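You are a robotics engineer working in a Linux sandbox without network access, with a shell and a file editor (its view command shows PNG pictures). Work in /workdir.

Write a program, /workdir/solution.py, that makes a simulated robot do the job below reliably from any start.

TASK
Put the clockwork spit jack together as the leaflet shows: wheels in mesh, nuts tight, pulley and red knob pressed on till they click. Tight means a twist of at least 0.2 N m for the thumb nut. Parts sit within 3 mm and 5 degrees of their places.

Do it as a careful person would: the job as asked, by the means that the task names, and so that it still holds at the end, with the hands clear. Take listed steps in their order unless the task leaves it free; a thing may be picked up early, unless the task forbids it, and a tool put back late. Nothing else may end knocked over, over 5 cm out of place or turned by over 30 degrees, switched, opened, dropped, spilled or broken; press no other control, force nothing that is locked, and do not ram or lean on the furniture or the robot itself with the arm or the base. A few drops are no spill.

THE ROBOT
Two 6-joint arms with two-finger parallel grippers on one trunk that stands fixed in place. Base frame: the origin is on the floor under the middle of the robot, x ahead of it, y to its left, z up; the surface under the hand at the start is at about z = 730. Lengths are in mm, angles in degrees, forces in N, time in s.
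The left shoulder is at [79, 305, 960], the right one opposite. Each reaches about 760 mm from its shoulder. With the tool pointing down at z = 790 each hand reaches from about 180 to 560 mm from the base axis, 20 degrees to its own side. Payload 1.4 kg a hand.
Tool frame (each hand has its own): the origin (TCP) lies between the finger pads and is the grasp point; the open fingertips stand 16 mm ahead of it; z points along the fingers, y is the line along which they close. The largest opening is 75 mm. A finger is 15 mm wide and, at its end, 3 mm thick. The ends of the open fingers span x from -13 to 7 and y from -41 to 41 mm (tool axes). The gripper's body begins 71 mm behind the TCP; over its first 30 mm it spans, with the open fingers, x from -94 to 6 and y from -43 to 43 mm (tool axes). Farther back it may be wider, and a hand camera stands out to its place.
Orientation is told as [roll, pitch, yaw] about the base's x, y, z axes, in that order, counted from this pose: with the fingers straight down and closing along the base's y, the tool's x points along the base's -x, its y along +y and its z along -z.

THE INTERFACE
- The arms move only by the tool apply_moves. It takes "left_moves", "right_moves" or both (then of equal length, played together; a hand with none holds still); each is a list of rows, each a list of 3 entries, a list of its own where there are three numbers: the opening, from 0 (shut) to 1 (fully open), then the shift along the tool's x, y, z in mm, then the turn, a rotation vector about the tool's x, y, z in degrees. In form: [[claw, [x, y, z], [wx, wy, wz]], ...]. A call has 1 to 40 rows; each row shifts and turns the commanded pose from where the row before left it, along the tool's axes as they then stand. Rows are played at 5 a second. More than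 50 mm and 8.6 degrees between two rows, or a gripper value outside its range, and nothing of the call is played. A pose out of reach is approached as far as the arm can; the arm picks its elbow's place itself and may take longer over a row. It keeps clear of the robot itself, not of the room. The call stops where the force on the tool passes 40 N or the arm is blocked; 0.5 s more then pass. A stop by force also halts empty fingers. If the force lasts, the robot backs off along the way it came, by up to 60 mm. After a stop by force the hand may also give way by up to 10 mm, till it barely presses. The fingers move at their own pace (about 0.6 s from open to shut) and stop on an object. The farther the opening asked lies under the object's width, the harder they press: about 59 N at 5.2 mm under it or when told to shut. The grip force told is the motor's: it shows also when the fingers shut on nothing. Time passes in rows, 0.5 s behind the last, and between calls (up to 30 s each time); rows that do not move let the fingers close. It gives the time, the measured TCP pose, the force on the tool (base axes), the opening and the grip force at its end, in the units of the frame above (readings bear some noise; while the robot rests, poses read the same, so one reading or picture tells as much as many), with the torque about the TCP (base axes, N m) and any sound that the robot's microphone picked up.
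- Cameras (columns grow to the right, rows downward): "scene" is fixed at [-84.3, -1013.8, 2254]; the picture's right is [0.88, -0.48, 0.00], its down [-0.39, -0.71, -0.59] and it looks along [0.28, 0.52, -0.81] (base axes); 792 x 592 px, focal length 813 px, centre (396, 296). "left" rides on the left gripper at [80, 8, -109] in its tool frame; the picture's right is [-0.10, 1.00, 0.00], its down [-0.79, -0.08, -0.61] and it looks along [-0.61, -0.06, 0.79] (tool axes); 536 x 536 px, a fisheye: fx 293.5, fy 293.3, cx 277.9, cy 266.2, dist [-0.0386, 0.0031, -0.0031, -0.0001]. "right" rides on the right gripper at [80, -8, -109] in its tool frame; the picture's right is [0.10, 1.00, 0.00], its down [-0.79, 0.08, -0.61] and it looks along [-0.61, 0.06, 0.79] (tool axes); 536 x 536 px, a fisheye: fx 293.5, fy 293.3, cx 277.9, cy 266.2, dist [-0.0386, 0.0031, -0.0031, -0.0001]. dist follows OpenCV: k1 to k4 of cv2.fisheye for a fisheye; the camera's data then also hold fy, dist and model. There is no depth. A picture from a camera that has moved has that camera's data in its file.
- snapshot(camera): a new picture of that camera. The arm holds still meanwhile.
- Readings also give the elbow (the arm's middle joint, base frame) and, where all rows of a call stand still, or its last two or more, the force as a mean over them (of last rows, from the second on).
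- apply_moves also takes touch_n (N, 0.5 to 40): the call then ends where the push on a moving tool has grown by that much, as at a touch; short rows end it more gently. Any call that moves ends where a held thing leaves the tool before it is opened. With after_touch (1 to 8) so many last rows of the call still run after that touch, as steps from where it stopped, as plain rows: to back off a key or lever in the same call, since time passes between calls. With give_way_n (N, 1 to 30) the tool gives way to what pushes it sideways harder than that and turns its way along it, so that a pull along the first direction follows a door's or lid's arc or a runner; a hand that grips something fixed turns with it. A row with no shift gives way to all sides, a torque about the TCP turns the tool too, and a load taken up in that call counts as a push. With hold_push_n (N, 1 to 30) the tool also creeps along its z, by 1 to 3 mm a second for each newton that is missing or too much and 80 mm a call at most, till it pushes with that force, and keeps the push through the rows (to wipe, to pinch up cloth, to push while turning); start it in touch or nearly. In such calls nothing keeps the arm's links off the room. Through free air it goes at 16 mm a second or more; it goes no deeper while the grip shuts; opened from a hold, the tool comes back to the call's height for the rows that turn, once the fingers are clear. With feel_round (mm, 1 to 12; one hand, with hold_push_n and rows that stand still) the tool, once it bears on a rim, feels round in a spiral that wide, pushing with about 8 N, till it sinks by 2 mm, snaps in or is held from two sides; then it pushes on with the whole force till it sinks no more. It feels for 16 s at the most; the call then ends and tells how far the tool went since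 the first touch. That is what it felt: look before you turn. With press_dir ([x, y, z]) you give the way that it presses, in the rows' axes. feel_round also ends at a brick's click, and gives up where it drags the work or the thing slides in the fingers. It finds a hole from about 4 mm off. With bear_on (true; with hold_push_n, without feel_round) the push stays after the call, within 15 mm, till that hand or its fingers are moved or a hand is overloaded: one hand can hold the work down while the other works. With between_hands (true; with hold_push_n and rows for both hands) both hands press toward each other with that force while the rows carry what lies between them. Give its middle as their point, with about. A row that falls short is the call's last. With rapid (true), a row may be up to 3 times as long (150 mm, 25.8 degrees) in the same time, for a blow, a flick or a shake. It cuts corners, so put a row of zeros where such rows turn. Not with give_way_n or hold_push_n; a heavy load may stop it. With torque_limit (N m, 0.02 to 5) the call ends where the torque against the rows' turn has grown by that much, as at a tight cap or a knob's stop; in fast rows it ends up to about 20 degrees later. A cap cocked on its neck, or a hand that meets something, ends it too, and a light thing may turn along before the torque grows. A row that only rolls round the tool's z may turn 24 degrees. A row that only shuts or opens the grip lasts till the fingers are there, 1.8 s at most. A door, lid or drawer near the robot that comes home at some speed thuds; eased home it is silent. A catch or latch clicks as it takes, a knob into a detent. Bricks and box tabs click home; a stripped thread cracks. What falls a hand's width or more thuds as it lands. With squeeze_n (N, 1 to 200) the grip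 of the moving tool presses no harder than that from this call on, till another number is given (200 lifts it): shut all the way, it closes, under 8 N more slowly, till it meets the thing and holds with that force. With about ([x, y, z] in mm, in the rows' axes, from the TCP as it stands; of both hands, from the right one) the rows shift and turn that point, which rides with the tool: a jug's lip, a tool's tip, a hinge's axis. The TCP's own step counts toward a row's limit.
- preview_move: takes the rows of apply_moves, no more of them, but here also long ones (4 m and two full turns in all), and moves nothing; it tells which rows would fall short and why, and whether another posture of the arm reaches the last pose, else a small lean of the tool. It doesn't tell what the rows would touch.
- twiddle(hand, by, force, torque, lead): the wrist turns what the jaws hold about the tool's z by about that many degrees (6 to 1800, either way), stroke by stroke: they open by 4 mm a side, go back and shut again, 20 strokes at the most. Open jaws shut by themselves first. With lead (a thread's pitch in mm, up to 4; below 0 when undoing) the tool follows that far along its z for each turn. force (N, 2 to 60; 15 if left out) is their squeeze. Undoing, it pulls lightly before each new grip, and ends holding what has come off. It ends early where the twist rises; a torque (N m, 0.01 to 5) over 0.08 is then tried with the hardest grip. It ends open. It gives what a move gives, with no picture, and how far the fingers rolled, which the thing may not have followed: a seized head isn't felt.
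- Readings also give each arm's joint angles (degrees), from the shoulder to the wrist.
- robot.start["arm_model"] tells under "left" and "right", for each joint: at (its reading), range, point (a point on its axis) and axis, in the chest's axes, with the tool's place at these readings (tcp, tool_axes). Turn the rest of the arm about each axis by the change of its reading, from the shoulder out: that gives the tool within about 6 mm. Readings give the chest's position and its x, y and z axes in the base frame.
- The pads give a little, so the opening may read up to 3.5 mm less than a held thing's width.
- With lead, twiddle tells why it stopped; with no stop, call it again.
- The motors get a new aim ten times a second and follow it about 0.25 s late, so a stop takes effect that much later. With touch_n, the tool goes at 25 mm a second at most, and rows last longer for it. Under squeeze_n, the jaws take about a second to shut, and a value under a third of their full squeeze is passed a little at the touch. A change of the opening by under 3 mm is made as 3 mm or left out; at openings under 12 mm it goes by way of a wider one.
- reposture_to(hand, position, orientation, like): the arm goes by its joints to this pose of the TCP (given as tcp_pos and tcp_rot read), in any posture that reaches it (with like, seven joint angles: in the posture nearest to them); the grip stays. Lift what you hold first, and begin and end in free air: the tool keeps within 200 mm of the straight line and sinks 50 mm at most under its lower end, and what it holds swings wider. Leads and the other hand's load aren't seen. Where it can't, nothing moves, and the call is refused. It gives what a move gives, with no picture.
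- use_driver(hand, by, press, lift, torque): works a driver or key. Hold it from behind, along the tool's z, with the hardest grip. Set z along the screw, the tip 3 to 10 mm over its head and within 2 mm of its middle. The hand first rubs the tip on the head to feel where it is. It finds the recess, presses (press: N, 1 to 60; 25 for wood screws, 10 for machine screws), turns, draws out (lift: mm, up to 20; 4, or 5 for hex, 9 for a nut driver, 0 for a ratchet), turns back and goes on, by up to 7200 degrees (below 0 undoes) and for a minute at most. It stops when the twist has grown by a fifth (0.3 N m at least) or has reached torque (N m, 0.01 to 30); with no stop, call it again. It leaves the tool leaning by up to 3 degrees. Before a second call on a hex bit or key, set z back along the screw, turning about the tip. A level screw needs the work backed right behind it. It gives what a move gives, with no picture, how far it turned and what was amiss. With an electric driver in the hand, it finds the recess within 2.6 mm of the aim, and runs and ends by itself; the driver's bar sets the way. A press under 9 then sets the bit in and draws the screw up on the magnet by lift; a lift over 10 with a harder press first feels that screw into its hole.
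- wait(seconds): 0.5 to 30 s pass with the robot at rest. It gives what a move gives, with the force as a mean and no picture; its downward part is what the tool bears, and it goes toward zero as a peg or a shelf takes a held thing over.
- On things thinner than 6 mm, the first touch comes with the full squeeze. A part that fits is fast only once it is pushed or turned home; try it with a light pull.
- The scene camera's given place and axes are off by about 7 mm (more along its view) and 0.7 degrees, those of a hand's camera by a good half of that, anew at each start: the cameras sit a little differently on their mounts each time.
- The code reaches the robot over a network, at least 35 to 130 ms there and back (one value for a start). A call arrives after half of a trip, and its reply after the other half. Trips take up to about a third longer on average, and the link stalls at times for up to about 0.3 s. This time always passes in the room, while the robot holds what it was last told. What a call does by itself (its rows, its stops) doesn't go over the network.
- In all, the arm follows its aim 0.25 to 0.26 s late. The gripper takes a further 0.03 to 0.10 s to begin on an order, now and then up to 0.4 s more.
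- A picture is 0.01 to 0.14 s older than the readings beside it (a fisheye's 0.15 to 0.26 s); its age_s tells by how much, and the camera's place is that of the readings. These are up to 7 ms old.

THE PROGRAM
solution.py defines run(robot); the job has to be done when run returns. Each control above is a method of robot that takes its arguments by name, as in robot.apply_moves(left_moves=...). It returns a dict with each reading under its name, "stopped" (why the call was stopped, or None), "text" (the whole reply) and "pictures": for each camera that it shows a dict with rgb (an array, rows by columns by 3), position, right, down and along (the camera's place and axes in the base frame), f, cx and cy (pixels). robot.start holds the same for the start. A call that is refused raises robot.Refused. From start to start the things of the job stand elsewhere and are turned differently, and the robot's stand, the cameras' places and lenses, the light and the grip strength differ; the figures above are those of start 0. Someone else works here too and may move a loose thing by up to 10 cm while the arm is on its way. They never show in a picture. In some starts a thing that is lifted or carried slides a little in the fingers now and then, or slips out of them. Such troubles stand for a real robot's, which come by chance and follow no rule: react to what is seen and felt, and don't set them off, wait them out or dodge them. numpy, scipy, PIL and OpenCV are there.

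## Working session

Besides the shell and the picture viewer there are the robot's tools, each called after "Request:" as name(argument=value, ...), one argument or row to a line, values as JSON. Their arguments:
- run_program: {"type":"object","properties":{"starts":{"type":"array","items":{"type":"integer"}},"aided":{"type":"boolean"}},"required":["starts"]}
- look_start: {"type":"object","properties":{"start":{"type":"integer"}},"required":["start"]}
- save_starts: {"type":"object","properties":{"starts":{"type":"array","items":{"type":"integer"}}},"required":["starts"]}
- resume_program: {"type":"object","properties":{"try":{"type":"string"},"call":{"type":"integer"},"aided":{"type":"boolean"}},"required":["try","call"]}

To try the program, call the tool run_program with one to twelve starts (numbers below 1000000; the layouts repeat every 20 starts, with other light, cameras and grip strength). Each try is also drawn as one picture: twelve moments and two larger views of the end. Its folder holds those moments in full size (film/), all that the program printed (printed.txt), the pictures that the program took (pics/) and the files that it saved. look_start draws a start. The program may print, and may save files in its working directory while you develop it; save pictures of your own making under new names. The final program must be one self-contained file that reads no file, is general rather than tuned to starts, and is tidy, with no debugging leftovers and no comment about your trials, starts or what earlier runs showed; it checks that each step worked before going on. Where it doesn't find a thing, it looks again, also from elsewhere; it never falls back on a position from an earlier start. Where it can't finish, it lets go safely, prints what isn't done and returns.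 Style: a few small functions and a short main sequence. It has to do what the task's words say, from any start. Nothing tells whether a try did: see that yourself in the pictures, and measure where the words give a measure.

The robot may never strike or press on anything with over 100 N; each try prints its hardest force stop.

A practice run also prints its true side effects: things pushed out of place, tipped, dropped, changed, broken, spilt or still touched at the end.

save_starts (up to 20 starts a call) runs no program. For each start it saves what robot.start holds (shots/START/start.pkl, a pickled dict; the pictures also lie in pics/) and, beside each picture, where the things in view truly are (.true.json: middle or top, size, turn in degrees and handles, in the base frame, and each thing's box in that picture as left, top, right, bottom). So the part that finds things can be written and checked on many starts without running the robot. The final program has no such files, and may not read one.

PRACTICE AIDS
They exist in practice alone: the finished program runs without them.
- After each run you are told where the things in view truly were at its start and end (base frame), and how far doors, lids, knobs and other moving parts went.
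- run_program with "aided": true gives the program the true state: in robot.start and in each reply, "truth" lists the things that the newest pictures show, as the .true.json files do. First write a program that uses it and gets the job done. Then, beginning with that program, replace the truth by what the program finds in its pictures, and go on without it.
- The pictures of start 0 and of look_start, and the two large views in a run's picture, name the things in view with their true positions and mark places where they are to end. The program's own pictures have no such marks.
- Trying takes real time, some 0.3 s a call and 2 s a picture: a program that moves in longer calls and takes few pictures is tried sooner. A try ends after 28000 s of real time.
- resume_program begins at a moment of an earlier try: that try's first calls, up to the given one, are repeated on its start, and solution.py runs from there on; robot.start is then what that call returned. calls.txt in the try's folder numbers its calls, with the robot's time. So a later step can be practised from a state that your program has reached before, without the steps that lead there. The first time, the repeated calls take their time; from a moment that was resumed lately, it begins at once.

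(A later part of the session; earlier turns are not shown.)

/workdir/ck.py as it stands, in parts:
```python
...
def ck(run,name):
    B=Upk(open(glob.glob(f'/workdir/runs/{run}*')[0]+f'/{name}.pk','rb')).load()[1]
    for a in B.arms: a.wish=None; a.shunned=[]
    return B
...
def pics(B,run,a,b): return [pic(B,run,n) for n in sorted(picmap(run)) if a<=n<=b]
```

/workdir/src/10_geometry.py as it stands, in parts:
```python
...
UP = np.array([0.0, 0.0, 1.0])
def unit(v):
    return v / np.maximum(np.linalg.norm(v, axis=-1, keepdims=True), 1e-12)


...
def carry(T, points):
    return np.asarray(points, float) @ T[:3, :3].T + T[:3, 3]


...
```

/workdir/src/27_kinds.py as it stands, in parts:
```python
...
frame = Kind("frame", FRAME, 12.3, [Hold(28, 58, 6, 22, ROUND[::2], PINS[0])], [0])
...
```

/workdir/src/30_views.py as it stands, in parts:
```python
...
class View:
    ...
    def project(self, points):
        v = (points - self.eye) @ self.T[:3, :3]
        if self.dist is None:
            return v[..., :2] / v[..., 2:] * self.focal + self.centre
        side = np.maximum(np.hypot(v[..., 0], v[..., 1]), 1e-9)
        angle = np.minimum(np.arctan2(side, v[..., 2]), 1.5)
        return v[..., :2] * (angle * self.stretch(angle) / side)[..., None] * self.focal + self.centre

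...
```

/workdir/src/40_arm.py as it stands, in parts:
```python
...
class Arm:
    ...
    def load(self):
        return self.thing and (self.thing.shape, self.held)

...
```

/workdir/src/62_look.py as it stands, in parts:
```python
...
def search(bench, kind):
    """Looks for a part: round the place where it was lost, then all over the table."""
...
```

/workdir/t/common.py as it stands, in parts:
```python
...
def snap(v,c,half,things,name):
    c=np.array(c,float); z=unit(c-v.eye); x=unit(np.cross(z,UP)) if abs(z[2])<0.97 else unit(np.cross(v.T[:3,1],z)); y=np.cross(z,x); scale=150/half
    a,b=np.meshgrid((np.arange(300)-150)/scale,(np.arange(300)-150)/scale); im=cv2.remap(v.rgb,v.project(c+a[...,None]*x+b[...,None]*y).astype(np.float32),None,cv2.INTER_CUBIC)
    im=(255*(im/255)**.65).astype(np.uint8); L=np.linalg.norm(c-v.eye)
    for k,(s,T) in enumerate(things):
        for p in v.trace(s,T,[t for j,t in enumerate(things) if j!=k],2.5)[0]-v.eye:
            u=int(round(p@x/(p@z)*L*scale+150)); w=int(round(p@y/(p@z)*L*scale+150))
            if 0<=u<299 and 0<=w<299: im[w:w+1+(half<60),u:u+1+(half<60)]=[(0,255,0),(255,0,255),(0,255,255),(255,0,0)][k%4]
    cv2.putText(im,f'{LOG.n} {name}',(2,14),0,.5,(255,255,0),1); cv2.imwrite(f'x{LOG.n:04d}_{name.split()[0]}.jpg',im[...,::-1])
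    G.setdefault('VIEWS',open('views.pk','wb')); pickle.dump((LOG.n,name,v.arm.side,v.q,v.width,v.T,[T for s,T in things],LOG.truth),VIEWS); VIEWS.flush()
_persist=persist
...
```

```bash
cd /workdir; ls runs/032_start2 | head -30; cat runs/032_start2/printed.txt | head; awk -F'[][]' '$2>=325 && $2<=384' runs/032_start8/log.txt | cut -c1-190
```

```text
bring_frame.pk
calls.txt
film
film.png
log.txt
pics
printed.txt
s0.pk
s1.pk
s2.pk
s3.pk
s4.pk
s5.pk
s6.pk
s7.pk
solution.py
views.pk
x0095_pick.jpg
x0106_hand.jpg
x0109_hand.jpg
x0116_jack.jpg
x0120_pick.jpg
x0126_hand.jpg
x0129_hand.jpg
x0129_jack.jpg
x0144_jack.jpg
x0144_seated.jpg
x0147_pick.jpg
x0154_hand.jpg
x0156_hand.jpg
Not done, as a bridge is nowhere to be seen: bridge, thumb nut, thumb nut, thumb nut, ratchet, pawl, key, pulley, bell, red knob
[325] r 8  [323.4, 26.5, 838.6] F [5.8, 0.9, -4.4] M [0.07, 0.0, 0.06] w 38.0 57.1 
[326] ## in hand (361, array([ 0.9, -0.3,  4.4,  0.6, -1.4, -0.5])) (371, array([ 0.3, -0. ,  6.3,  0.1, -2.2, -0.2])) 
[326] ## jack 0.62 [-5.3  1.3  3.6  0.4  0.5  0.2]
[327] r 8  [321.3, 27.5, 840.3] F [5.2, -3.5, -5.4] M [0.06, -0.05, -0.15] w 38.0 57.3 
[328] r 2  [321.4, 27.5, 840.2] F [5.6, -2.4, -4.1] M [0.09, -0.02, -0.14] w 38.0 56.9 
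[329] r 2  [321.1, 27.8, 840.3] F [6.2, -3.2, -5.1] M [0.08, -0.07, -0.23] w 38.0 57.5 
[330] r 11  [320.5, 28.9, 837.6] F [10.8, -0.1, -1.4] M [-0.07, 0.04, -0.28] w 38.0 57.7 
[331] r 11  [323.2, 28.0, 836.6] F [3.3, 1.9, -1.9] M [-0.18, 0.0, -0.18] w 38.0 57.2 
[331] ## tap [0. 0.] 0.0 [20.  -0.8 -2.7] [ 3.3  1.9 -1.9] 0.0
[332] r 7  [311.4, 31.9, 841.7] F [8.3, 0.7, -3.8] M [0.06, -0.13, -0.14] w 38.0 56.9 
[333] r 2  [311.0, 31.9, 841.2] F [5.6, -4.2, -4.7] M [0.03, -0.11, -0.13] w 38.0 57.2 
[334] r 2  [310.9, 31.8, 841.2] F [6.3, -1.8, -4.7] M [0.05, -0.08, -0.19] w 38.0 56.9 
[335] r 7  [311.1, 32.3, 838.5] F [6.2, -1.8, -2.0] M [0.05, -0.06, -0.21] w 38.0 57.1 
[335] ## tap [-0.5  1. ] -2.3 [10.4  1.9 -0.7] [ 6.2 -1.8 -2. ] 0.0
[336] r 5  [311.2, 32.4, 841.6] F [6.5, -1.2, -5.9] M [0.0, -0.15, -0.18] w 38.0 56.9 
[337] r 2  [311.0, 32.4, 841.7] F [8.5, 0.4, -4.4] M [0.04, -0.1, -0.19] w 38.0 57.2 
[338] r 2  [311.0, 32.5, 841.7] F [9.4, 0.5, -5.1] M [0.07, -0.09, -0.23] w 38.0 57.4 
[339] r 7  [311.0, 32.9, 837.0] F [8.2, 2.5, -1.9] M [0.08, -0.01, -0.2] w 38.0 57.3 
[339] ## tap [0.  0.5] -1.5 [10.3  2.4 -2.6] [ 8.2  2.5 -1.9] 0.0
[340] r 6  [310.8, 32.6, 839.3] F [3.9, -3.1, -6.7] M [0.02, -0.17, -0.2] w 38.0 57.1 
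[341] r 2  [310.7, 32.7, 839.4] F [6.5, 0.0, -3.9] M [0.06, -0.08, -0.18] w 38.0 56.8 
[342] r 2  [310.7, 32.8, 839.4] F [6.2, -2.0, -4.3] M [0.05, -0.08, -0.18] w 38.0 57.5 
[343] r 8  [310.5, 33.0, 838.2] F [4.7, -0.1, -2.8] M [0.11, -0.03, -0.16] w 38.0 56.5 
[343] ## tap [-0.5  1. ] -2.0 [ 9.8  2.6 -1. ] [ 4.7 -0.1 -2.8] 0.0
[344] r 6  [290.1, 28.8, 844.8] F [0.0, 1.1, -4.1] M [0.03, -0.08, 0.03] w 38.0 56.8 
[345] r 2  [283.9, 28.2, 843.7] F [1.7, 2.6, -3.5] M [0.07, 0.01, -0.03] w 38.0 57.4 
[346] r 2  [286.4, 27.5, 842.7] F [-2.4, -2.3, -3.3] M [0.08, 0.05, -0.04] w 38.0 57.2 
[347] r 10  [287.4, 28.2, 841.6] F [-1.0, 0.8, 2.9] M [0.24, 0.03, 0.06] w 38.0 56.7 
[347] ## tap [0.  0.5] -1.7 [-15.5  -1.2   1.7] [-1.   0.8  2.9] 0.0
[348] r 6  [290.6, 28.6, 842.2] F [-2.2, -1.7, -1.7] M [0.08, 0.05, 0.0] w 38.0 56.5 
[349] r 2  [291.4, 28.6, 841.7] F [-3.3, -1.9, -2.3] M [0.05, 0.04, -0.03] w 38.0 56.7 
[350] r 2  [296.7, 29.6, 839.3] F [-1.2, -1.4, -4.8] M [0.05, 0.03, -0.03] w 38.0 56.8 
[351] r 5  [297.2, 28.7, 835.5] F [-1.2, 2.7, 0.7] M [-0.26, 0.05, -0.03] w 38.0 57.2 
[352] r 4  [292.4, 30.1, 834.1] F [2.1, 2.8, -2.4] M [-0.17, 0.01, 0.03] w 38.0 57.2 
[352] ## tap [0.  0.5] -1.3 [-8.4 -0.4 -5.5] [ 2.1  2.8 -2.4] 0.03
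[353] r 5  [296.7, 27.5, 838.4] F [-1.7, -2.1, -3.2] M [0.07, 0.01, -0.02] w 38.0 57.4 
[354] r 2  [297.4, 28.1, 840.4] F [-1.5, -1.8, -4.8] M [0.04, -0.01, 0.03] w 38.0 57.3 
[355] r 2  [298.0, 28.4, 841.3] F [-1.0, -0.2, -4.5] M [0.07, 0.0, 0.01] w 38.0 57.0 
[356] r 5  [297.2, 28.7, 834.4] F [-0.6, 2.2, 1.0] M [-0.23, 0.01, -0.02] w 38.0 57.4 
[357] r 4  [294.3, 30.1, 833.9] F [2.1, 3.2, -2.3] M [-0.18, 0.04, -0.02] w 38.0 57.2 
[357] ## tap [0.  0.5] -1.6 [-6.8 -0.4 -5.8] [ 2.1  3.2 -2.3] 0.03
[358] r 4  [296.7, 27.8, 838.4] F [-2.3, -3.2, -3.7] M [0.05, -0.09, 0.03] w 38.0 57.1 
[359] r 2  [297.4, 29.6, 839.4] F [-2.1, 0.4, -5.1] M [0.04, -0.04, 0.04] w 38.0 57.2 
[360] r 2  [298.1, 29.8, 839.1] F [-0.6, 2.8, -5.9] M [-0.02, -0.02, 0.07] w 38.0 57.2 
[361] r 4  [297.5, 28.5, 834.4] F [-3.1, 1.1, -2.3] M [0.01, 0.04, 0.08] w 38.0 56.7 
[362] r 4  [296.7, 29.3, 833.5] F [1.0, 2.3, -1.7] M [-0.23, 0.06, 0.03] w 38.0 57.1 
[362] ## tap [-0.5  1. ] -2.0 [-4.5 -1.2 -6.4] [ 1.   2.3 -1.7] 0.25
[363] r 4  [297.4, 27.8, 837.0] F [-3.9, -3.2, -6.0] M [-0.01, 0.01, 0.01] w 38.0 56.8 
[364] r 2  [297.8, 28.6, 837.8] F [-0.8, 2.2, -5.3] M [0.0, 0.05, 0.08] w 38.0 56.5 
[365] r 2  [298.3, 28.6, 837.8] F [-0.8, 4.7, -5.5] M [-0.02, -0.02, 0.07] w 38.0 57.2 
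[366] r 4  [297.6, 28.7, 834.2] F [-1.7, 1.2, -1.3] M [0.12, 0.06, 0.11] w 38.0 56.7 
[367] r 4  [296.1, 29.9, 833.5] F [0.7, 3.6, -2.3] M [0.06, 0.11, 0.04] w 38.0 57.0 
[367] ## tap [-0.5  1. ] -2.2 [-5.1 -0.6 -6.3] [ 0.7  3.6 -2.3] 5.78
[368] r 4  [297.7, 28.7, 831.9] F [-2.3, 3.1, 2.7] M [-0.2, -0.14, -0.07] w 38.0 57.2 
[368] ## slide 0 [0. 0.] 7 [-5.4 -0.1 17.7] [-0.1 -0.3  0. ] [-2.3  3.1  2.7]
[369] r 2  [297.4, 29.0, 832.4] F [-3.1, -1.5, -2.5] M [0.17, -0.13, 0.05] w 38.0 56.9 
[369] ## slide 0 [-1.4  1.4] 13 [-5.7  0.2 18.2] [-0.1 -0.2  0. ] [-3.1 -1.5 -2.5]
[370] r 3  [297.9, 28.6, 833.0] F [0.1, 4.7, -2.6] M [-0.22, -0.04, -0.01] w 38.0 57.0 
[370] ## slide 0 [-0. -4.] 13 [-5.4 -0.4 18. ] [ 0.2 -0.2  0. ] [ 0.1  4.7 -2.6]
[371] r 3  [297.6, 28.7, 833.1] F [-4.4, -2.8, -1.9] M [0.12, -0.11, 0.01] w 38.0 57.5 
[371] ## slide 0 [2.8 2.8] 13 [-5.6 -0.1 18.9] [-0.2  0.5  0.2] [-4.4 -2.8 -1.9]
[372] r 2  [295.4, 30.1, 833.5] F [2.3, 2.4, -3.3] M [0.09, 0.07, 0.03] w 38.0 56.8 
[372] ## slide 0 [-4.  0.] 14 [-5.7 -0.3 18.4] [ 0.3 -0.8 -0. ] [ 2.3  2.4 -3.3]
[373] r 3  [297.6, 28.2, 832.3] F [-3.6, 1.5, -1.8] M [-0.24, -0.01, 0.0] w 38.0 56.6 
[373] ## slide 0 [ 2.8 -2.8] 13 [-5.4 -0.6 17.9] [ 0.4 -0.6  0.2] [-3.6  1.5 -1.8]
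[374] r 3  [296.7, 28.9, 832.9] F [-5.2, -5.0, -1.6] M [0.27, -0.18, 0.16] w 38.0 56.9 
[374] ## slide 0 [0. 4.] 13 [-5.8 -0.4 18.8] [-0.4 -0.  -0.2] [-5.2 -5.  -1.6]
[375] r 2  [297.5, 28.5, 833.2] F [-1.1, 4.2, -2.9] M [-0.25, -0.02, 0.04] w 38.0 57.2 
[375] ## slide 0 [-2.8 -2.8] 14 [-5.6 -0.4 18.1] [ 0.5 -0.5  0.2] [-1.1  4.2 -2.9]
[376] r 3  [297.7, 28.3, 833.1] F [-4.3, -2.2, -2.2] M [0.17, -0.11, 0.07] w 38.0 57.7 
[376] ## slide 0 [ 4. -0.] 13 [-5.5 -0.5 18.8] [-0.1  0.5  0.1] [-4.3 -2.2 -2.2]
[377] r 2  [295.2, 30.8, 832.2] F [0.0, 0.0, -0.2] M [0.23, -0.03, 0.03] w 38.0 57.3 
[377] ## slide 0 [-2.8  2.8] 14 [-5.9  0.5 17.9] [-0.2 -0.1 -0.1] [ 0.   0.  -0.2]
[378] r 3  [297.8, 28.4, 833.2] F [0.6, 4.5, -2.3] M [-0.18, 0.01, 0.03] w 38.0 57.0 
[378] ## slide 0 [ 0. -4.] 13 [-5.3 -0.6 18.2] [ 0.3 -0.4  0.3] [ 0.6  4.5 -2.3]
[379] r 3  [297.6, 28.7, 833.4] F [-5.5, -2.9, -2.3] M [0.19, -0.13, 0.07] w 38.0 56.5 
[379] ## slide 0 [2.8 2.8] 13 [-5.6 -0.1 19.1] [-0.1  0.6  0.1] [-5.5 -2.9 -2.3]
[380] r 2  [295.2, 30.6, 833.6] F [1.1, 1.7, -2.8] M [0.16, 0.12, 0.06] w 38.0 56.4 
[380] ## slide 0 [-4.  0.] 14 [-6.   0.2 18.6] [ 0.1 -0.4 -0.1] [ 1.1  1.7 -2.8]
[380] ## TROUBLE the bridge doesn't go home
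[381] r 4  [300.8, 32.1, 854.2] F [0.4, 0.4, -5.1] M [0.09, 0.04, 0.0] w 38.0 57.8 
[381] ## next False inf 0
[382] r 1  [301.6, 28.5, 857.7] F [-0.3, 0.9, -3.4] M [0.04, 0.03, 0.0] w 53.8 0.1 
[383] r 7  [308.2, 30.1, 902.0] F [-0.4, 0.3, -0.8] M [0.07, 0.07, -0.01] w 53.8 0.1 
[384] r 40  [315.3, -465.1, 933.8] F [1.4, 0.0, 0.6] M [-0.03, 0.09, -0.01] w 53.8 0.1 
```

```bash
cd /workdir && awk -F'[][]' '$2>=309 && $2<=326' runs/032_start8/log.txt | cut -c1-190; awk -F'[][]' '$2>=431 && $2<=470' runs/032_start4/log.txt | cut -c1-190; ls runs/032_start8/x03[0-9]* runs/032_start4/x04[3-9]*
```

```text
[309] ## jack 0.47 [-0.8 -0.7  1.4  0.  -0.1 -0.1]
[309] ## height pillar 1 [(0.63, -0.1), (0.35, 2.6), (0.35, 5.4), (0.14, 8.8), (0.13, 10.8)] [-0.3  0.1 -0.1 -0.1  0.1  0.2]
[309] ## ===== s7 clock 701.0 cpu 97 MB 339 22:40
[309] ## plan bridge 0 cost 3.7 1.4 1
[310] l 40  [333.0, 443.9, 926.3] F [0.3, 0.6, 0.0] M [-0.02, -0.05, -0.02] w 30.0 0.1 
[311] l 5  [293.6, 475.4, 933.3] F [1.8, 0.6, 0.4] M [-0.02, -0.03, -0.02] w 30.0 0.0 
[312] r 40  [531.5, -461.3, 876.3] F [-5.6, 1.6, -1.4] M [-0.01, 0.0, 0.04] w 51.5 0.1 
[313] r 14  [581.0, -424.8, 822.8] F [7.8, -1.2, -0.7] M [0.01, 0.02, 0.01] w 51.5 0.1 
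[314] ## approach bridge right 624 [-0.  -1.1  0.  -0.1  0.  -0.1] 37.3 [-22.    0.2   9.4] [ 0.  0. -1.]
[315] r 6  [582.3, -431.8, 780.2] F [0.6, -0.1, 0.0] M [-0.05, 0.0, 0.01] w 51.5 0.1 
[316] r 2  [582.1, -428.7, 773.4] F [-2.0, 1.3, 0.6] M [-0.01, 0.01, 0.01] w 51.5 0.1 
[317] r 2  [583.7, -428.5, 775.1] F [3.2, -0.4, -1.1] M [0.03, -0.01, 0.0] w 51.5 0.0 
[318] r 3  [582.2, -427.4, 760.4] F [-5.4, -0.7, 1.4] M [0.01, -0.05, 0.07] w 51.5 0.2 
[319] r 2  [587.9, -427.1, 766.6] F [2.4, 0.0, -1.1] M [0.02, -0.01, -0.02] w 51.5 0.0 
[320] r 2  [582.8, -430.1, 762.6] F [3.4, 0.8, -1.1] M [0.0, 0.03, -0.04] w 51.5 0.1 
[320] ## at [ 0.5 -1.2  1.4] [-0.3 -1.1  2.2 -1.1 -0.1 -0. ]
[321] r 1 {'squeeze_n': 60} [582.8, -430.7, 762.6] F [1.2, 0.0, 0.4] M [-0.22, -0.1, -0.05] w 38.0 57.0 
[322] r 4  [581.0, -428.5, 776.8] F [3.7, -0.3, -4.4] M [0.06, -0.01, -0.01] w 38.0 56.6 
[323] ## in hand (363, array([-0.1,  0. , -1. , -0.5,  0.1,  0.2])) (370, array([-0. ,  0. , -1.1, -0.6,  0.1,  0.2])) 
[323] ## next True 1.3 0
[323] ## next True 1.3 0
[324] r 40  [381.9, -11.9, 837.1] F [3.2, 3.2, -4.0] M [0.01, 0.07, 0.01] w 38.0 57.3 
[325] r 8  [323.4, 26.5, 838.6] F [5.8, 0.9, -4.4] M [0.07, 0.0, 0.06] w 38.0 57.1 
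[326] ## in hand (361, array([ 0.9, -0.3,  4.4,  0.6, -1.4, -0.5])) (371, array([ 0.3, -0. ,  6.3,  0.1, -2.2, -0.2])) 
[326] ## jack 0.62 [-5.3  1.3  3.6  0.4  0.5  0.2]
[431] ## jack 0.51 [-0.5 -0.9  2.2 -0.2  0.1 -0.4]
[431] ## height pillar 1 [(0.58, -0.2), (0.33, 4.4), (0.35, 5.6), (0.2, 8.6), (0.11, 12.2)] [ 0.3 -0.  -0.2 -0.1 -0.  -0.3]
[431] ## ===== s7 clock 1092.9 cpu 106 MB 341 22:43
[431] ## plan bridge 0 cost 5.4 3.4 61
[432] l 38  [295.6, 467.9, 930.7] F [0.5, 0.9, -0.2] M [0.01, -0.01, 0.0] w 29.7 0.1 
[433] r 40  [608.4, -451.6, 855.6] F [0.0, 0.6, 0.5] M [0.01, 0.0, 0.03] w 23.1 0.0 
[434] r 11  [633.2, -439.4, 828.0] F [-3.0, -0.4, 0.6] M [-0.02, 0.0, -0.01] w 23.1 0.1 
[435] ## approach bridge right 860 [-2.4 -2.4 -1.   0.   0.  -0.3] 9.6 [43.1 -1.2 24.3] [ 0.4  0.3 -0.9]
[436] r 5  [631.5, -444.0, 791.8] F [-1.9, -0.1, 1.3] M [0.03, -0.01, 0.03] w 23.1 0.1 
[437] r 4  [631.2, -445.3, 777.7] F [3.9, -1.2, 2.0] M [0.02, 0.04, -0.02] w 23.1 0.1 
[437] ## at [0.1 0.4 1.5] [ 0.1  0.3 -1.3  0.8  0.1 -0.5]
[438] r 1 {'squeeze_n': 60} [632.3, -444.9, 777.5] F [1.0, 1.1, 2.6] M [0.15, -0.08, -0.01] w 9.2 55.0 
[439] r 5  [628.1, -444.1, 792.7] F [-4.2, 1.2, -5.8] M [-0.17, -0.05, 0.01] w 9.5 55.5 
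[440] ## in hand (130, array([-0.3, -0.3,  2.5, -1.1, -1.9, -0.9])) (645, array([ 2.1, -1.1,  3. , -0.8, -6.4, -1.4])) SLID
[440] ## next True 1.9 0
[440] ## next True 1.9 0
[441] r 40  [413.1, -73.2, 859.2] F [2.3, 2.9, -3.8] M [-0.22, -0.01, 0.02] w 9.5 54.6 
[442] r 11  [323.9, -48.7, 861.7] F [1.5, 0.1, -1.6] M [-0.09, -0.04, -0.05] w 9.5 55.0 
[443] ## in hand (194, array([-0.2,  0.8,  0.6, -0.8, -2.9,  0.1])) (178, array([ -4.9,   1.7,  14.1,   0.9, -19.1,   2.3])) 
[443] ## jack 0.5 [-0.8  5.1  2.1  0.4  0.1 -0.3]
[444] r 9  [316.7, -48.4, 857.1] F [1.1, 1.0, -1.3] M [-0.12, 0.03, -0.11] w 9.5 54.5 
[445] r 2  [313.5, -47.1, 857.0] F [1.4, -1.6, -2.0] M [-0.06, -0.04, -0.1] w 9.5 55.2 
[446] r 2  [310.4, -47.1, 855.0] F [0.0, -2.2, 2.7] M [0.05, 0.0, -0.01] w 9.2 54.8 
[447] r 7  [306.1, -47.4, 849.4] F [-0.9, -2.6, 6.2] M [0.19, 0.06, 0.02] w 9.5 54.8 
[447] ## tap [0. 0.] 0.0 [-6.  -4.2  1.2] [-0.9 -2.6  6.2] 0.0
[448] r 3  [307.6, -48.5, 850.6] F [-2.1, -1.1, -1.6] M [-0.05, 0.05, 0.01] w 9.5 55.5 
[449] r 2  [308.1, -49.0, 850.6] F [-0.2, -0.9, -3.2] M [-0.1, 0.05, 0.0] w 9.5 54.6 
[450] r 2  [308.4, -49.0, 850.7] F [-0.2, -0.9, -1.2] M [-0.17, 0.06, 0.05] w 9.5 55.3 
[451] r 5  [308.4, -49.4, 849.6] F [-2.9, -3.1, 6.1] M [0.17, 0.09, 0.03] w 9.5 55.3 
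[451] ## tap [-0.5  0. ] 1.0 [-5.8 -4.3  1.4] [-2.9 -3.1  6.1] 0.0
[452] r 3  [307.7, -48.1, 850.7] F [-2.3, -4.5, -2.3] M [-0.05, 0.04, 0.02] w 9.5 55.0 
[453] r 2  [307.7, -48.0, 850.9] F [-2.2, -3.1, -3.7] M [-0.08, 0.1, 0.03] w 9.5 55.1 
[454] r 2  [307.8, -47.8, 851.0] F [-1.9, -3.1, -3.5] M [-0.13, 0.09, 0.04] w 9.5 54.4 
[455] r 5  [306.9, -47.7, 849.7] F [-0.2, -2.6, 6.6] M [0.14, 0.08, -0.02] w 9.5 55.0 
[455] ## tap [-0.5  0.5] 1.2 [-5.5 -4.4  1.5] [-0.2 -2.6  6.6] 0.0
[456] r 3  [307.8, -47.7, 850.9] F [0.8, -1.3, -2.8] M [-0.13, 0.06, 0.0] w 9.5 54.5 
[457] r 2  [307.4, -47.5, 850.7] F [-1.5, -4.1, -4.1] M [-0.16, 0.04, 0.03] w 9.5 55.3 
[458] r 2  [307.6, -47.6, 850.8] F [-0.1, -1.5, -2.7] M [-0.25, 0.08, 0.01] w 9.5 54.9 
[459] r 5  [307.8, -48.2, 849.6] F [-2.8, -4.1, 3.9] M [0.05, 0.06, 0.08] w 9.5 54.9 
[459] ## tap [-0.5  0.5] 1.3 [-5.2 -4.2  1.4] [-2.8 -4.1  3.9] 0.0
[460] r 3  [308.0, -48.0, 850.6] F [-1.3, -2.7, -4.3] M [-0.18, 0.08, 0.03] w 9.5 55.2 
[461] r 2  [308.3, -48.3, 850.6] F [-2.1, -3.1, -3.6] M [-0.2, 0.08, 0.06] w 9.5 55.1 
[462] r 2  [308.8, -48.5, 851.0] F [-0.9, -1.5, -3.1] M [-0.22, 0.1, 0.04] w 9.5 55.5 
[463] r 5  [308.7, -49.2, 849.6] F [-2.7, -3.2, 3.9] M [0.04, 0.1, 0.08] w 9.5 54.5 
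[463] ## tap [-0.5  0.5] 1.3 [-5.2 -4.4  1.4] [-2.7 -3.2  3.9] 0.0
[464] r 3  [308.9, -48.5, 851.1] F [-2.0, -2.1, -4.9] M [-0.21, 0.08, 0.06] w 9.5 55.7 
[465] r 2  [308.8, -48.4, 851.1] F [-1.8, -2.8, -4.2] M [-0.2, 0.08, 0.05] w 9.5 55.1 
[466] r 2  [308.8, -48.4, 851.2] F [-1.3, -2.4, -4.6] M [-0.24, 0.05, 0.03] w 9.5 55.3 
[467] r 5  [308.5, -48.7, 849.8] F [-1.7, -2.1, 5.6] M [0.05, 0.1, 0.04] w 9.5 55.2 
[467] ## tap [-0.5  0.5] 1.3 [-4.9 -4.2  1.6] [-1.7 -2.1  5.6] 0.0
[468] r 3  [309.1, -48.2, 851.1] F [-2.0, -3.6, -4.6] M [-0.22, 0.13, 0.04] w 9.5 55.5 
[469] r 2  [309.1, -48.2, 851.2] F [-1.0, -1.8, -3.3] M [-0.24, 0.09, 0.01] w 9.5 54.9 
[470] r 2  [309.0, -47.9, 851.3] F [-1.7, -3.5, -5.5] M [-0.23, 0.08, -0.01] w 9.5 55.4 
runs/032_start4/x0431_jack.jpg
runs/032_start4/x0431_seated.jpg
runs/032_start4/x0435_pick.jpg
runs/032_start4/x0440_hand.jpg
runs/032_start4/x0443_hand.jpg
runs/032_start4/x0443_jack.jpg
runs/032_start8/x0309_jack.jpg
runs/032_start8/x0309_seated.jpg
runs/032_start8/x0314_pick.jpg
runs/032_start8/x0323_hand.jpg
runs/032_start8/x0326_hand.jpg
runs/032_start8/x0326_jack.jpg
```

```bash
cd /workdir && cat mont.py; python3 - <<'E'
import cv2,numpy as np
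fs=['runs/032_start8/x0323_hand.jpg','runs/032_start8/x0326_hand.jpg','runs/032_start8/x0326_jack.jpg','runs/032_start4/x0440_hand.jpg','runs/032_start4/x0443_hand.jpg','runs/032_start4/x0443_jack.jpg','runs/032_start2/x0414_hand.jpg','runs/032_start2/x0414_jack.jpg']
im=[cv2.imread(f) for f in fs]
cv2.imwrite('v/m.png',np.vstack([np.hstack(im[:4]),np.hstack(im[4:])]))
E
```

```text
#!/usr/bin/env python3
"""mont.py rundir pat1 pat2 ... : tiles crops into v/m.png"""
import sys,glob,cv2,numpy as np
d=sys.argv[1]; d=glob.glob(f'/workdir/runs/{d}*')[0]; fs=[]
for p in sys.argv[2:]: fs+=sorted(glob.glob(f'{d}/x{p}*.jpg' if p[0].isdigit() else f'{d}/x*_{p}.jpg'))
ims=[cv2.imread(f) for f in fs]; n=min(len(ims),5 if len(ims)>12 else 4)
while len(ims)%n: ims.append(0*ims[0])
cv2.imwrite('/workdir/v/m.png',np.vstack([np.hstack(ims[i:i+n]) for i in range(0,len(ims),n)]))
```

View /workdir/v/m.png

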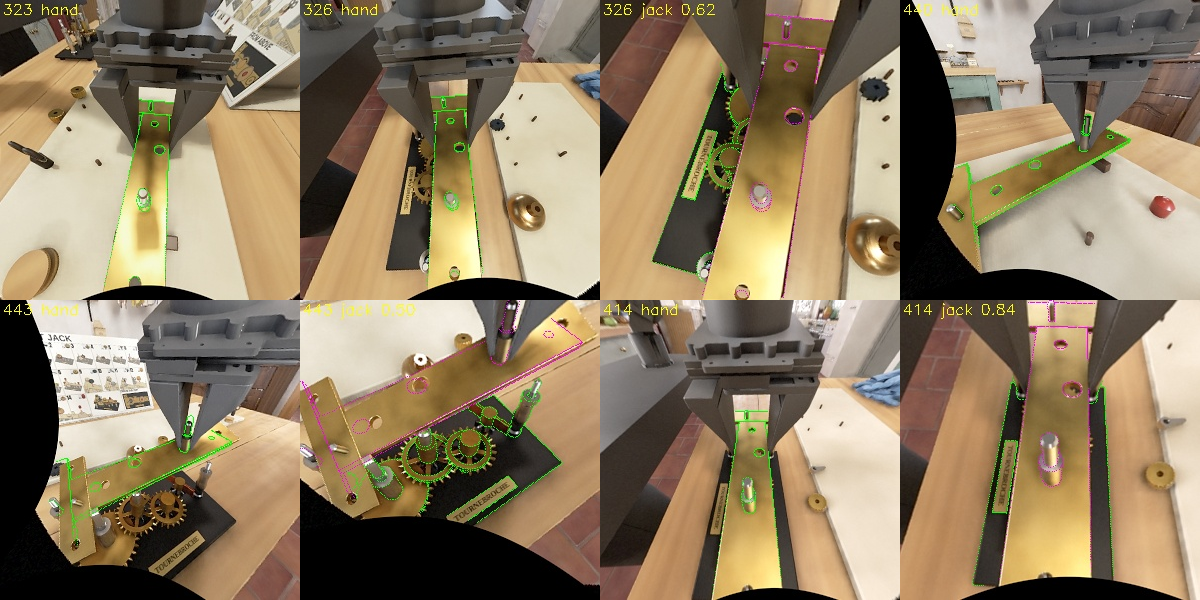

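```bash
cd /workdir && cat ck.py; cat > tru.py <<'E'
import pickle,sys,glob
import numpy as np
def views(run):
    f=open(glob.glob(f'/workdir/runs/{run}')[0]+'/views.pk','rb'); out=[]
    while True:
        try: out.append(pickle.load(f))
        except EOFError: return out
if __name__=='__main__':
    V=views(sys.argv[1])
    for n in map(int,sys.argv[2:]):
        v=min(V,key=lambda v:abs(v[0]-n)); print('--',v[0],v[1])
        for t in v[-1]: print('  ',{k:x for k,x in t.items() if k not in('box','handles')})
E
python3 tru.py 032_start2 414 | cut -c1-220; grep -h "approach bridge" runs/03[12]*/log.txt | cut -c1-150
```

```text
from dev import *
import types,io
say=lambda *a:print('##',*a); snap=lambda *a:None
import dev; dev.say=say; dev.snap=snap
class Upk(pickle.Unpickler):
    def persistent_load(s,k): return SEATS[k[1]] if isinstance(k,tuple) else None if k=='LOG' else getattr(dev,k)
def ck(run,name):
    B=Upk(open(glob.glob(f'/workdir/runs/{run}*')[0]+f'/{name}.pk','rb')).load()[1]
    for a in B.arms: a.wish=None; a.shunned=[]
    return B
def picmap(run):
    d=glob.glob(f'/workdir/runs/{run}*')[0]
    ns=[int(l.split()[0]) for l in open(d+'/calls.txt') if 'snapshot' in l]; fs=sorted(glob.glob(d+'/pics/*.png'),key=lambda f:int(os.path.basename(f).split('_')[0]))[3:]
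    return dict(zip(ns[::-1],fs[::-1]))
def pic(B,run,n):
    """view number n (LOG.n after the snapshot) of a run, placed by the arm model"""
    f=picmap(run)[n]; d=json.load(open(f[:-3]+'json')); d['rgb']=cv2.imread(f)[...,::-1].copy()
    arm=B.arms[f.endswith('right.png')]; v=View(d); T=TRUNK@v.told@inverse(arm.lens); q=arm.joints_for(T[None])[0]
    here,J=arm.rates(q); q=q+np.linalg.solve(J.T@J+.01*np.eye(6),J.T@gap(T,here))
    w=([75]+[float(l.split(' w ')[1].split()[0]) for l in open(os.path.dirname(f)+'/../log.txt') if ' w ' in l and '##' not in l and int(l[1:l.index(']')])<=n and l.split()[1]==arm.side[0]])[-1]
    v.n=n; return arm.own(v,q,w)
def pics(B,run,a,b): return [pic(B,run,n) for n in sorted(picmap(run)) if a<=n<=b]
[367] ## approach bridge right 681 [-1.8 -2.8  0.5 -0.  -0.   0.2] 9.6 [45.7 -1.  24.4] [-0.3  0.2 -0.9]
[303] ## approach bridge right 741 [ 1.  -1.8  0.9 -0.1  0.1 -0.2] 37.3 [-20.8   0.2   9.3] [-0.2  0.  -1. ]
[313] ## approach bridge right 857 [-1.2 -1.9 -0.3 -0.   0.1  0.1] 9.6 [45.7 -1.  24.4] [-0.3  0.2 -0.9]
[305] ## approach bridge right 534 [-0.5 -0.8  0.7 -0.1 -0.   0. ] 37.3 [-20.8   0.2   9.3] [-0.2  0.  -1. ]
[408] ## approach bridge right 815 [ 0.1 -0.7  0.1  0.1  0.  -0. ] 37.3 [-20.8   0.2   9.3] [-0.2  0.  -1. ]
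[403] ## approach bridge right 748 [ 1.5 -1.1  1.2 -0.   0.1 -0. ] 37.3 [-20.8   0.2   9.3] [-0.2  0.  -1. ]
[371] ## approach bridge right 762 [-0.4 -1.   0.4 -0.1  0.1 -0.1] 37.3 [-20.8   0.2   9.3] [-0.2  0.  -1. ]
[435] ## approach bridge right 860 [-2.4 -2.4 -1.   0.   0.  -0.3] 9.6 [43.1 -1.2 24.3] [ 0.4  0.3 -0.9]
[348] ## approach bridge right 552 [ 2.8 -0.9  1.   0.1 -0.1 -0. ] 37.3 [-22.1   0.2  13.6] [-0.2  0.  -1. ]
[314] ## approach bridge right 624 [-0.  -1.1  0.  -0.1  0.  -0.1] 37.3 [-22.    0.2   9.4] [ 0.  0. -1.]Traceback (most recent call last):
  File "/workdir/tru.py", line 9, in <module>
    V=views(sys.argv[1])
  File "/workdir/tru.py", line 6, in views
    try: out.append(pickle.load(f))
                    ~~~~~~~~~~~^^^
_pickle.UnpicklingError: invalid load key, '\x00'.
```

```bash
cd /workdir && python3 - <<'E'
import re,glob,numpy as np
np.set_printoptions(precision=2,suppress=True,linewidth=200)
for d in sorted(glob.glob('runs/03[12]*')):
    R={'l':[],'r':[]}; side='l'
    for l in open(d+'/log.txt'):
        m=re.match(r'\[\d+\] ([lr]) ',l)
        if m: side=m[1]
        m=re.search(r'## at \[(.*?)\] \[(.*?)\]',l)
        if m: R[side].append(np.array(m[2].split(),float))
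    for s in 'lr':
        if R[s]: print(d[5:],s,len(R[s]),np.mean(R[s],0),np.std(R[s],0))
E
```

```text
031_start1 l 13 [ 0.13  0.23 -0.45 -0.24 -0.09 -0.04] [0.2  0.35 0.84 0.62 0.13 0.3 ]
031_start1 r 6 [-0.57 -0.73  1.3  -0.5   0.08  0.28] [0.38 0.52 0.89 0.43 0.24 0.4 ]
031_start13 l 11 [-0.07 -0.26 -0.    0.08 -0.07 -0.05] [0.11 0.21 0.23 0.24 0.09 0.2 ]
031_start13 r 7 [-0.03  0.03 -0.49  0.2   0.19  0.21] [0.12 0.34 0.41 0.38 0.19 0.21]
031_start17 l 15 [ 0.01 -0.47  0.26 -0.09  0.03  0.11] [0.13 0.27 0.36 0.2  0.17 0.22]
031_start17 r 6 [-0.27 -0.7   0.73 -0.47  0.25  0.38] [0.21 0.59 0.79 0.39 0.22 0.29]
031_start6 l 13 [-0.04  0.19 -0.5   0.06  0.08  0.04] [0.13 0.31 0.5  0.39 0.17 0.2 ]
031_start6 r 6 [-0.07 -0.17 -0.55  0.47  0.45  0.07] [0.11 0.27 0.3  0.33 0.21 0.11]
031_start9 l 8 [-0.3   0.01  0.12 -0.4  -0.05 -0.16] [0.13 0.39 0.2  0.59 0.1  0.1 ]
032_start0 l 9 [ 0.2  -0.33 -0.02  0.3  -0.02  0.38] [0.05 0.18 0.2  0.16 0.14 0.15]
032_start0 r 6 [-0.03 -0.18  0.03 -0.3   0.02  0.28] [0.22 0.49 0.48 0.35 0.15 0.25]
032_start2 l 10 [ 0.05 -0.71  0.38 -0.77  0.33 -0.37] [0.19 0.33 0.26 0.38 0.2  0.18]
032_start2 r 2 [ 0.15  0.15 -0.55  0.85  0.9   0.  ] [0.25 0.25 0.65 0.75 0.9  0.1 ]
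032_start3 l 11 [ 0.04 -0.14 -0.29  0.22  0.1   0.06] [0.11 0.21 0.21 0.15 0.1  0.11]
032_start3 r 3 [-0.2  -0.63  0.77 -0.43 -0.07  0.2 ] [0.36 0.56 1.09 0.45 0.09 0.16]
032_start4 l 10 [-0.38  0.48 -0.42 -0.24 -0.01 -0.46] [0.12 0.31 0.63 0.39 0.18 0.25]
032_start4 r 3 [-0.03 -0.4   0.13  0.    0.   -0.3 ] [0.12 0.51 1.05 0.65 0.08 0.14]
032_start5 l 9 [ 0.01  0.14 -0.57  0.43  0.04 -0.12] [0.12 0.53 0.55 0.39 0.13 0.18]
032_start5 r 22 [-0.32 -1.08  1.65 -1.05  0.1   0.42] [0.21 0.82 1.46 0.72 0.21 0.35]
032_start8 l 7 [ 0.03 -0.01 -0.23  0.13  0.01  0.01] [0.12 0.2  0.36 0.22 0.11 0.16]
032_start8 r 2 [-0.25 -0.65  1.4  -0.9  -0.1  -0.05] [0.05 0.45 0.8  0.2  0.   0.05]
```

```bash
cd /workdir && sed -i 's/except EOFError: return out/except Exception: return out/' tru.py && python3 tru.py 032_start2 414 | cut -c1-220; sed -n 420,424p runs/032_start2/calls.txt | cut -c1-300; python3 - <<'E'
import sys; sys.path.insert(0,'/workdir')
from tru import *
import os
for r in '023458':
    V=views('032_start'+r); print(r,len(V),V[-1][0],os.path.getsize(f'/workdir/runs/032_start{r}/views.pk'))
E
```

```text
420 1011.7 s apply_moves
421 1012.7 s apply_moves
422 1013.9 s apply_moves
423 1015.0 s apply_moves
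424 1016.2 s apply_movesTraceback (most recent call last):
  File "/workdir/tru.py", line 11, in <module>
    v=min(V,key=lambda v:abs(v[0]-n)); print('--',v[0],v[1])
ValueError: min() iterable argument is empty
Traceback (most recent call last):
  File "<stdin>", line 5, in <module>
IndexError: list index out of range
```

```bash
cd /workdir && python3 - <<'E'
s=open('t/common.py').read()
s=s.replace("G.setdefault('VIEWS',open('views.pk','wb')); pickle.dump((LOG.n,name,v.arm.side,v.q,v.width,v.T,[T for s,T in things],LOG.truth),VIEWS); VIEWS.flush()",
"with open('views.pk','ab') as f: pickle.dump((LOG.n,name,v.arm.side,v.q,v.width,v.T,[T for s,T in things],LOG.truth),f)")
open('t/common.py','w').write(s)
E
cat dev.py | head -60; ls runs/032_start2/film; cat > _s.py <<'E'
from ck import *
B=ck('032_start2','s7')
vs=pics(B,'032_start2',438,448)
ims=[]
for v in vs:
    c=carry(B.frame.T,[0,0,60])
    z=unit(c-v.eye); x=unit(np.cross(z,UP)); y=np.cross(z,x); a,b=np.meshgrid((np.arange(600)-300)/2.4,(np.arange(450)-225)/2.4)
    im=cv2.remap(v.rgb,v.project(c+a[...,None]*x+b[...,None]*y).astype(np.float32),None,cv2.INTER_CUBIC); ims.append((255*(im/255)**.65).astype(np.uint8)[...,::-1])
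print(len(ims))
cv2.imwrite('v/m.png',np.vstack([np.hstack(ims[:2]),np.hstack(ims[2:4])]))
E
python3 _s.py
```

```text
import glob,pickle,sys,json,time
import numpy as np,cv2
np.set_printoptions(precision=2,suppress=True,linewidth=200)
import os
try: os.remove("/workdir/v/m.png")
except OSError: pass
for _f in sorted(glob.glob('/workdir/src/[0-8]*.py')): exec(compile(open(_f).read(),_f,'exec'))
def crop(v,c,half=50,scale=5,things=(),blockers=(),gamma=0.75,aspect=1.0,dots=True):
    """upright pinhole crop around world point c with model edges drawn"""
    c=np.array(c,float); z=unit(c-v.eye); x=unit(np.cross(z,UP)) if abs(z[2])<0.97 else unit(np.cross(z,-v.T[:3,1])*-1); y=np.cross(z,x)
    H=int(2*half*scale); W=int(H*aspect)
    a,b=np.meshgrid((np.arange(W)-W/2)/scale,(np.arange(H)-H/2)/scale)
    im=cv2.remap(v.rgb,v.project(c+a[...,None]*x+b[...,None]*y).astype(np.float32),None,cv2.INTER_CUBIC)
    im=(255*(im/255)**gamma).astype(np.uint8); L=np.linalg.norm(c-v.eye)
    for k,(s,T) in enumerate(things):
        P=v.trace(s,T,[t for j,t in enumerate(things) if j!=k]+list(blockers),2.0)[0]-v.eye
        for p in P:
            u=int(round((p@x/(p@z)*L*scale+W/2))); w=int(round((p@y/(p@z)*L*scale+H/2)))
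            if 0<=u<W-1 and 0<=w<H-1: im[w:w+(2 if scale>3 else 1),u:u+(2 if scale>3 else 1)]=[(0,255,0),(255,0,255),(0,255,255),(255,0,0)][k%4]
    return im
def tile(ims,cols,out='/workdir/v/m.png',labels=None):
    h=max(i.shape[0] for i in ims); w=max(i.shape[1] for i in ims); W=np.zeros((h*((len(ims)+cols-1)//cols),w*min(cols,len(ims)),3),np.uint8)
    for k,i in enumerate(ims):
        W[k//cols*h:k//cols*h+i.shape[0],k%cols*w:k%cols*w+i.shape[1]]=i
        if labels is not None: cv2.putText(W,str(labels[k]),(k%cols*w+2,k//cols*h+12),0,0.42,(255,255,0),1)
    cv2.imwrite(out,W[...,::-1])
def edge_ids(shape,T,eye,spacing):
    a,b,n1,n2=shape.edges.transpose(1,0,2); look=carry(inverse(T),eye)-a
    one,two=(look*n1).sum(1)>0,(look*n2).sum(1)>0; ids=np.nonzero((one!=two)|(shape.sharp&one))[0]
    ends=np.cumsum(np.linalg.norm(np.cross((b-a)[ids],unit(look[ids])),axis=1)); at=np.arange(spacing/2,ends[-1],spacing); i=np.searchsorted(ends,at)
    return ids[i],1-(ends[i]-at)/np.diff(np.r_[0,ends])[i]
def fit_dims(make,x,obs,blurs=(2,1.5,1,1,.7,.7,.7),prior=2.0,free=None,cams=False):
    """make(x)->Shape ; obs: list of [T, [views], dof(6)] ; fits x and each T (and view poses if cams)"""
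    x=np.array(x,float); x0=x.copy(); n=len(x); free=np.arange(n) if free is None else np.array(free)
    for blur in blurs:
        m=len(free); cache={}
        def shapes(key):
            if key not in cache:
                mk=(lambda y:make(y)) if key is None else (lambda y:make(y,key))
                S=mk(x); cache[key]=S,[(mk(x+0.01*np.eye(n)[j]).edges[:,:2]-S.edges[:,:2])*100 for j in free]
            return cache[key]
        groups=[(o,[v]) for o in obs for v in o[1]] if cams else [(o,o[1]) for o in obs]
        Hs=np.eye(m)/prior**2; gs=(x0-x)[free]/prior**2; back=[]; tot=[0,0]
        for o,vs in groups:
            T=o[0]; H=np.zeros((m+6,m+6)); g=np.zeros(m+6)
            for v in vs:
                S,dS=shapes(getattr(v,'key',None))
                size=np.linalg.norm(carry(T,S.middle)-v.eye)/v.focal[0]; ids,sh=edge_ids(S,T,v.eye,2*size)
                P=carry(T,S.edges[ids,0]*(1-sh[:,None])+S.edges[ids,1]*sh[:,None]); ok=v.sees(P,[(S,T)]+list(o[3] if len(o)>3 else []))
                if getattr(v,'ok',None) is not None: ok&=sample(v.ok,v.project(P)[None])[0]>250
                if ok.sum()<8: continue
                ids,sh=ids[ok],sh[ok]; P=P[ok]; al=unit(S.edges[ids,1]-S.edges[ids,0])@T[:3,:3].T
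                px=v.project(P); rt=v.project(P+0.01*np.eye(3)[:,None])*100-px*100; nr=unit(np.einsum('kni,nk->ni',rt,al))[:,::-1]*[1,-1]; rt=np.einsum('kni,ni->nk',rt,nr)
                off,cl=v.edges_near(px,nr,int(3*blur+1)); od=cl*np.exp(-.5*(off/blur)**2); w=od.sum(1)/(od.sum(1)+.25); ms=(od*off).sum(1)/(od.sum(1)+1e-9)
                Jd=np.array([(((d[ids,0]*(1-sh[:,None])+d[ids,1]*sh[:,None])@T[:3,:3].T)*rt).sum(1) for d in dS]).reshape(m,len(ids)).T
                J=np.c_[Jd,rt,np.radians(np.cross(P-T[:3,3],rt))]; sc=J.T*w/(2*blur)**2; H+=sc@J; g+=sc@ms; tot[0]+=od.max(1).sum(); tot[1]+=len(P)
            H[m:,m:]+=np.diag(1/np.array(o[2],float)**2); Hi=np.linalg.inv(H[m:,m:])
            Hs+=H[:m,:m]-H[:m,m:]@Hi@H[m:,:m]; gs+=g[:m]-H[:m,m:]@Hi@g[m:]; back.append((o,vs,Hi,H[m:,:m],g[m:]))
        dx=np.linalg.solve(Hs,gs); x[free]+=dx
        for o,vs,Hi,B,g in back:
00_0s.png
01_100s.png
02_166s.png
03_392s.png
04_771s.png
05_1065s.png
06_1463s.png
07_1811s.png
08_2481s.png
09_3417s.png
10_3794s.png
11_4224s.png
4
```

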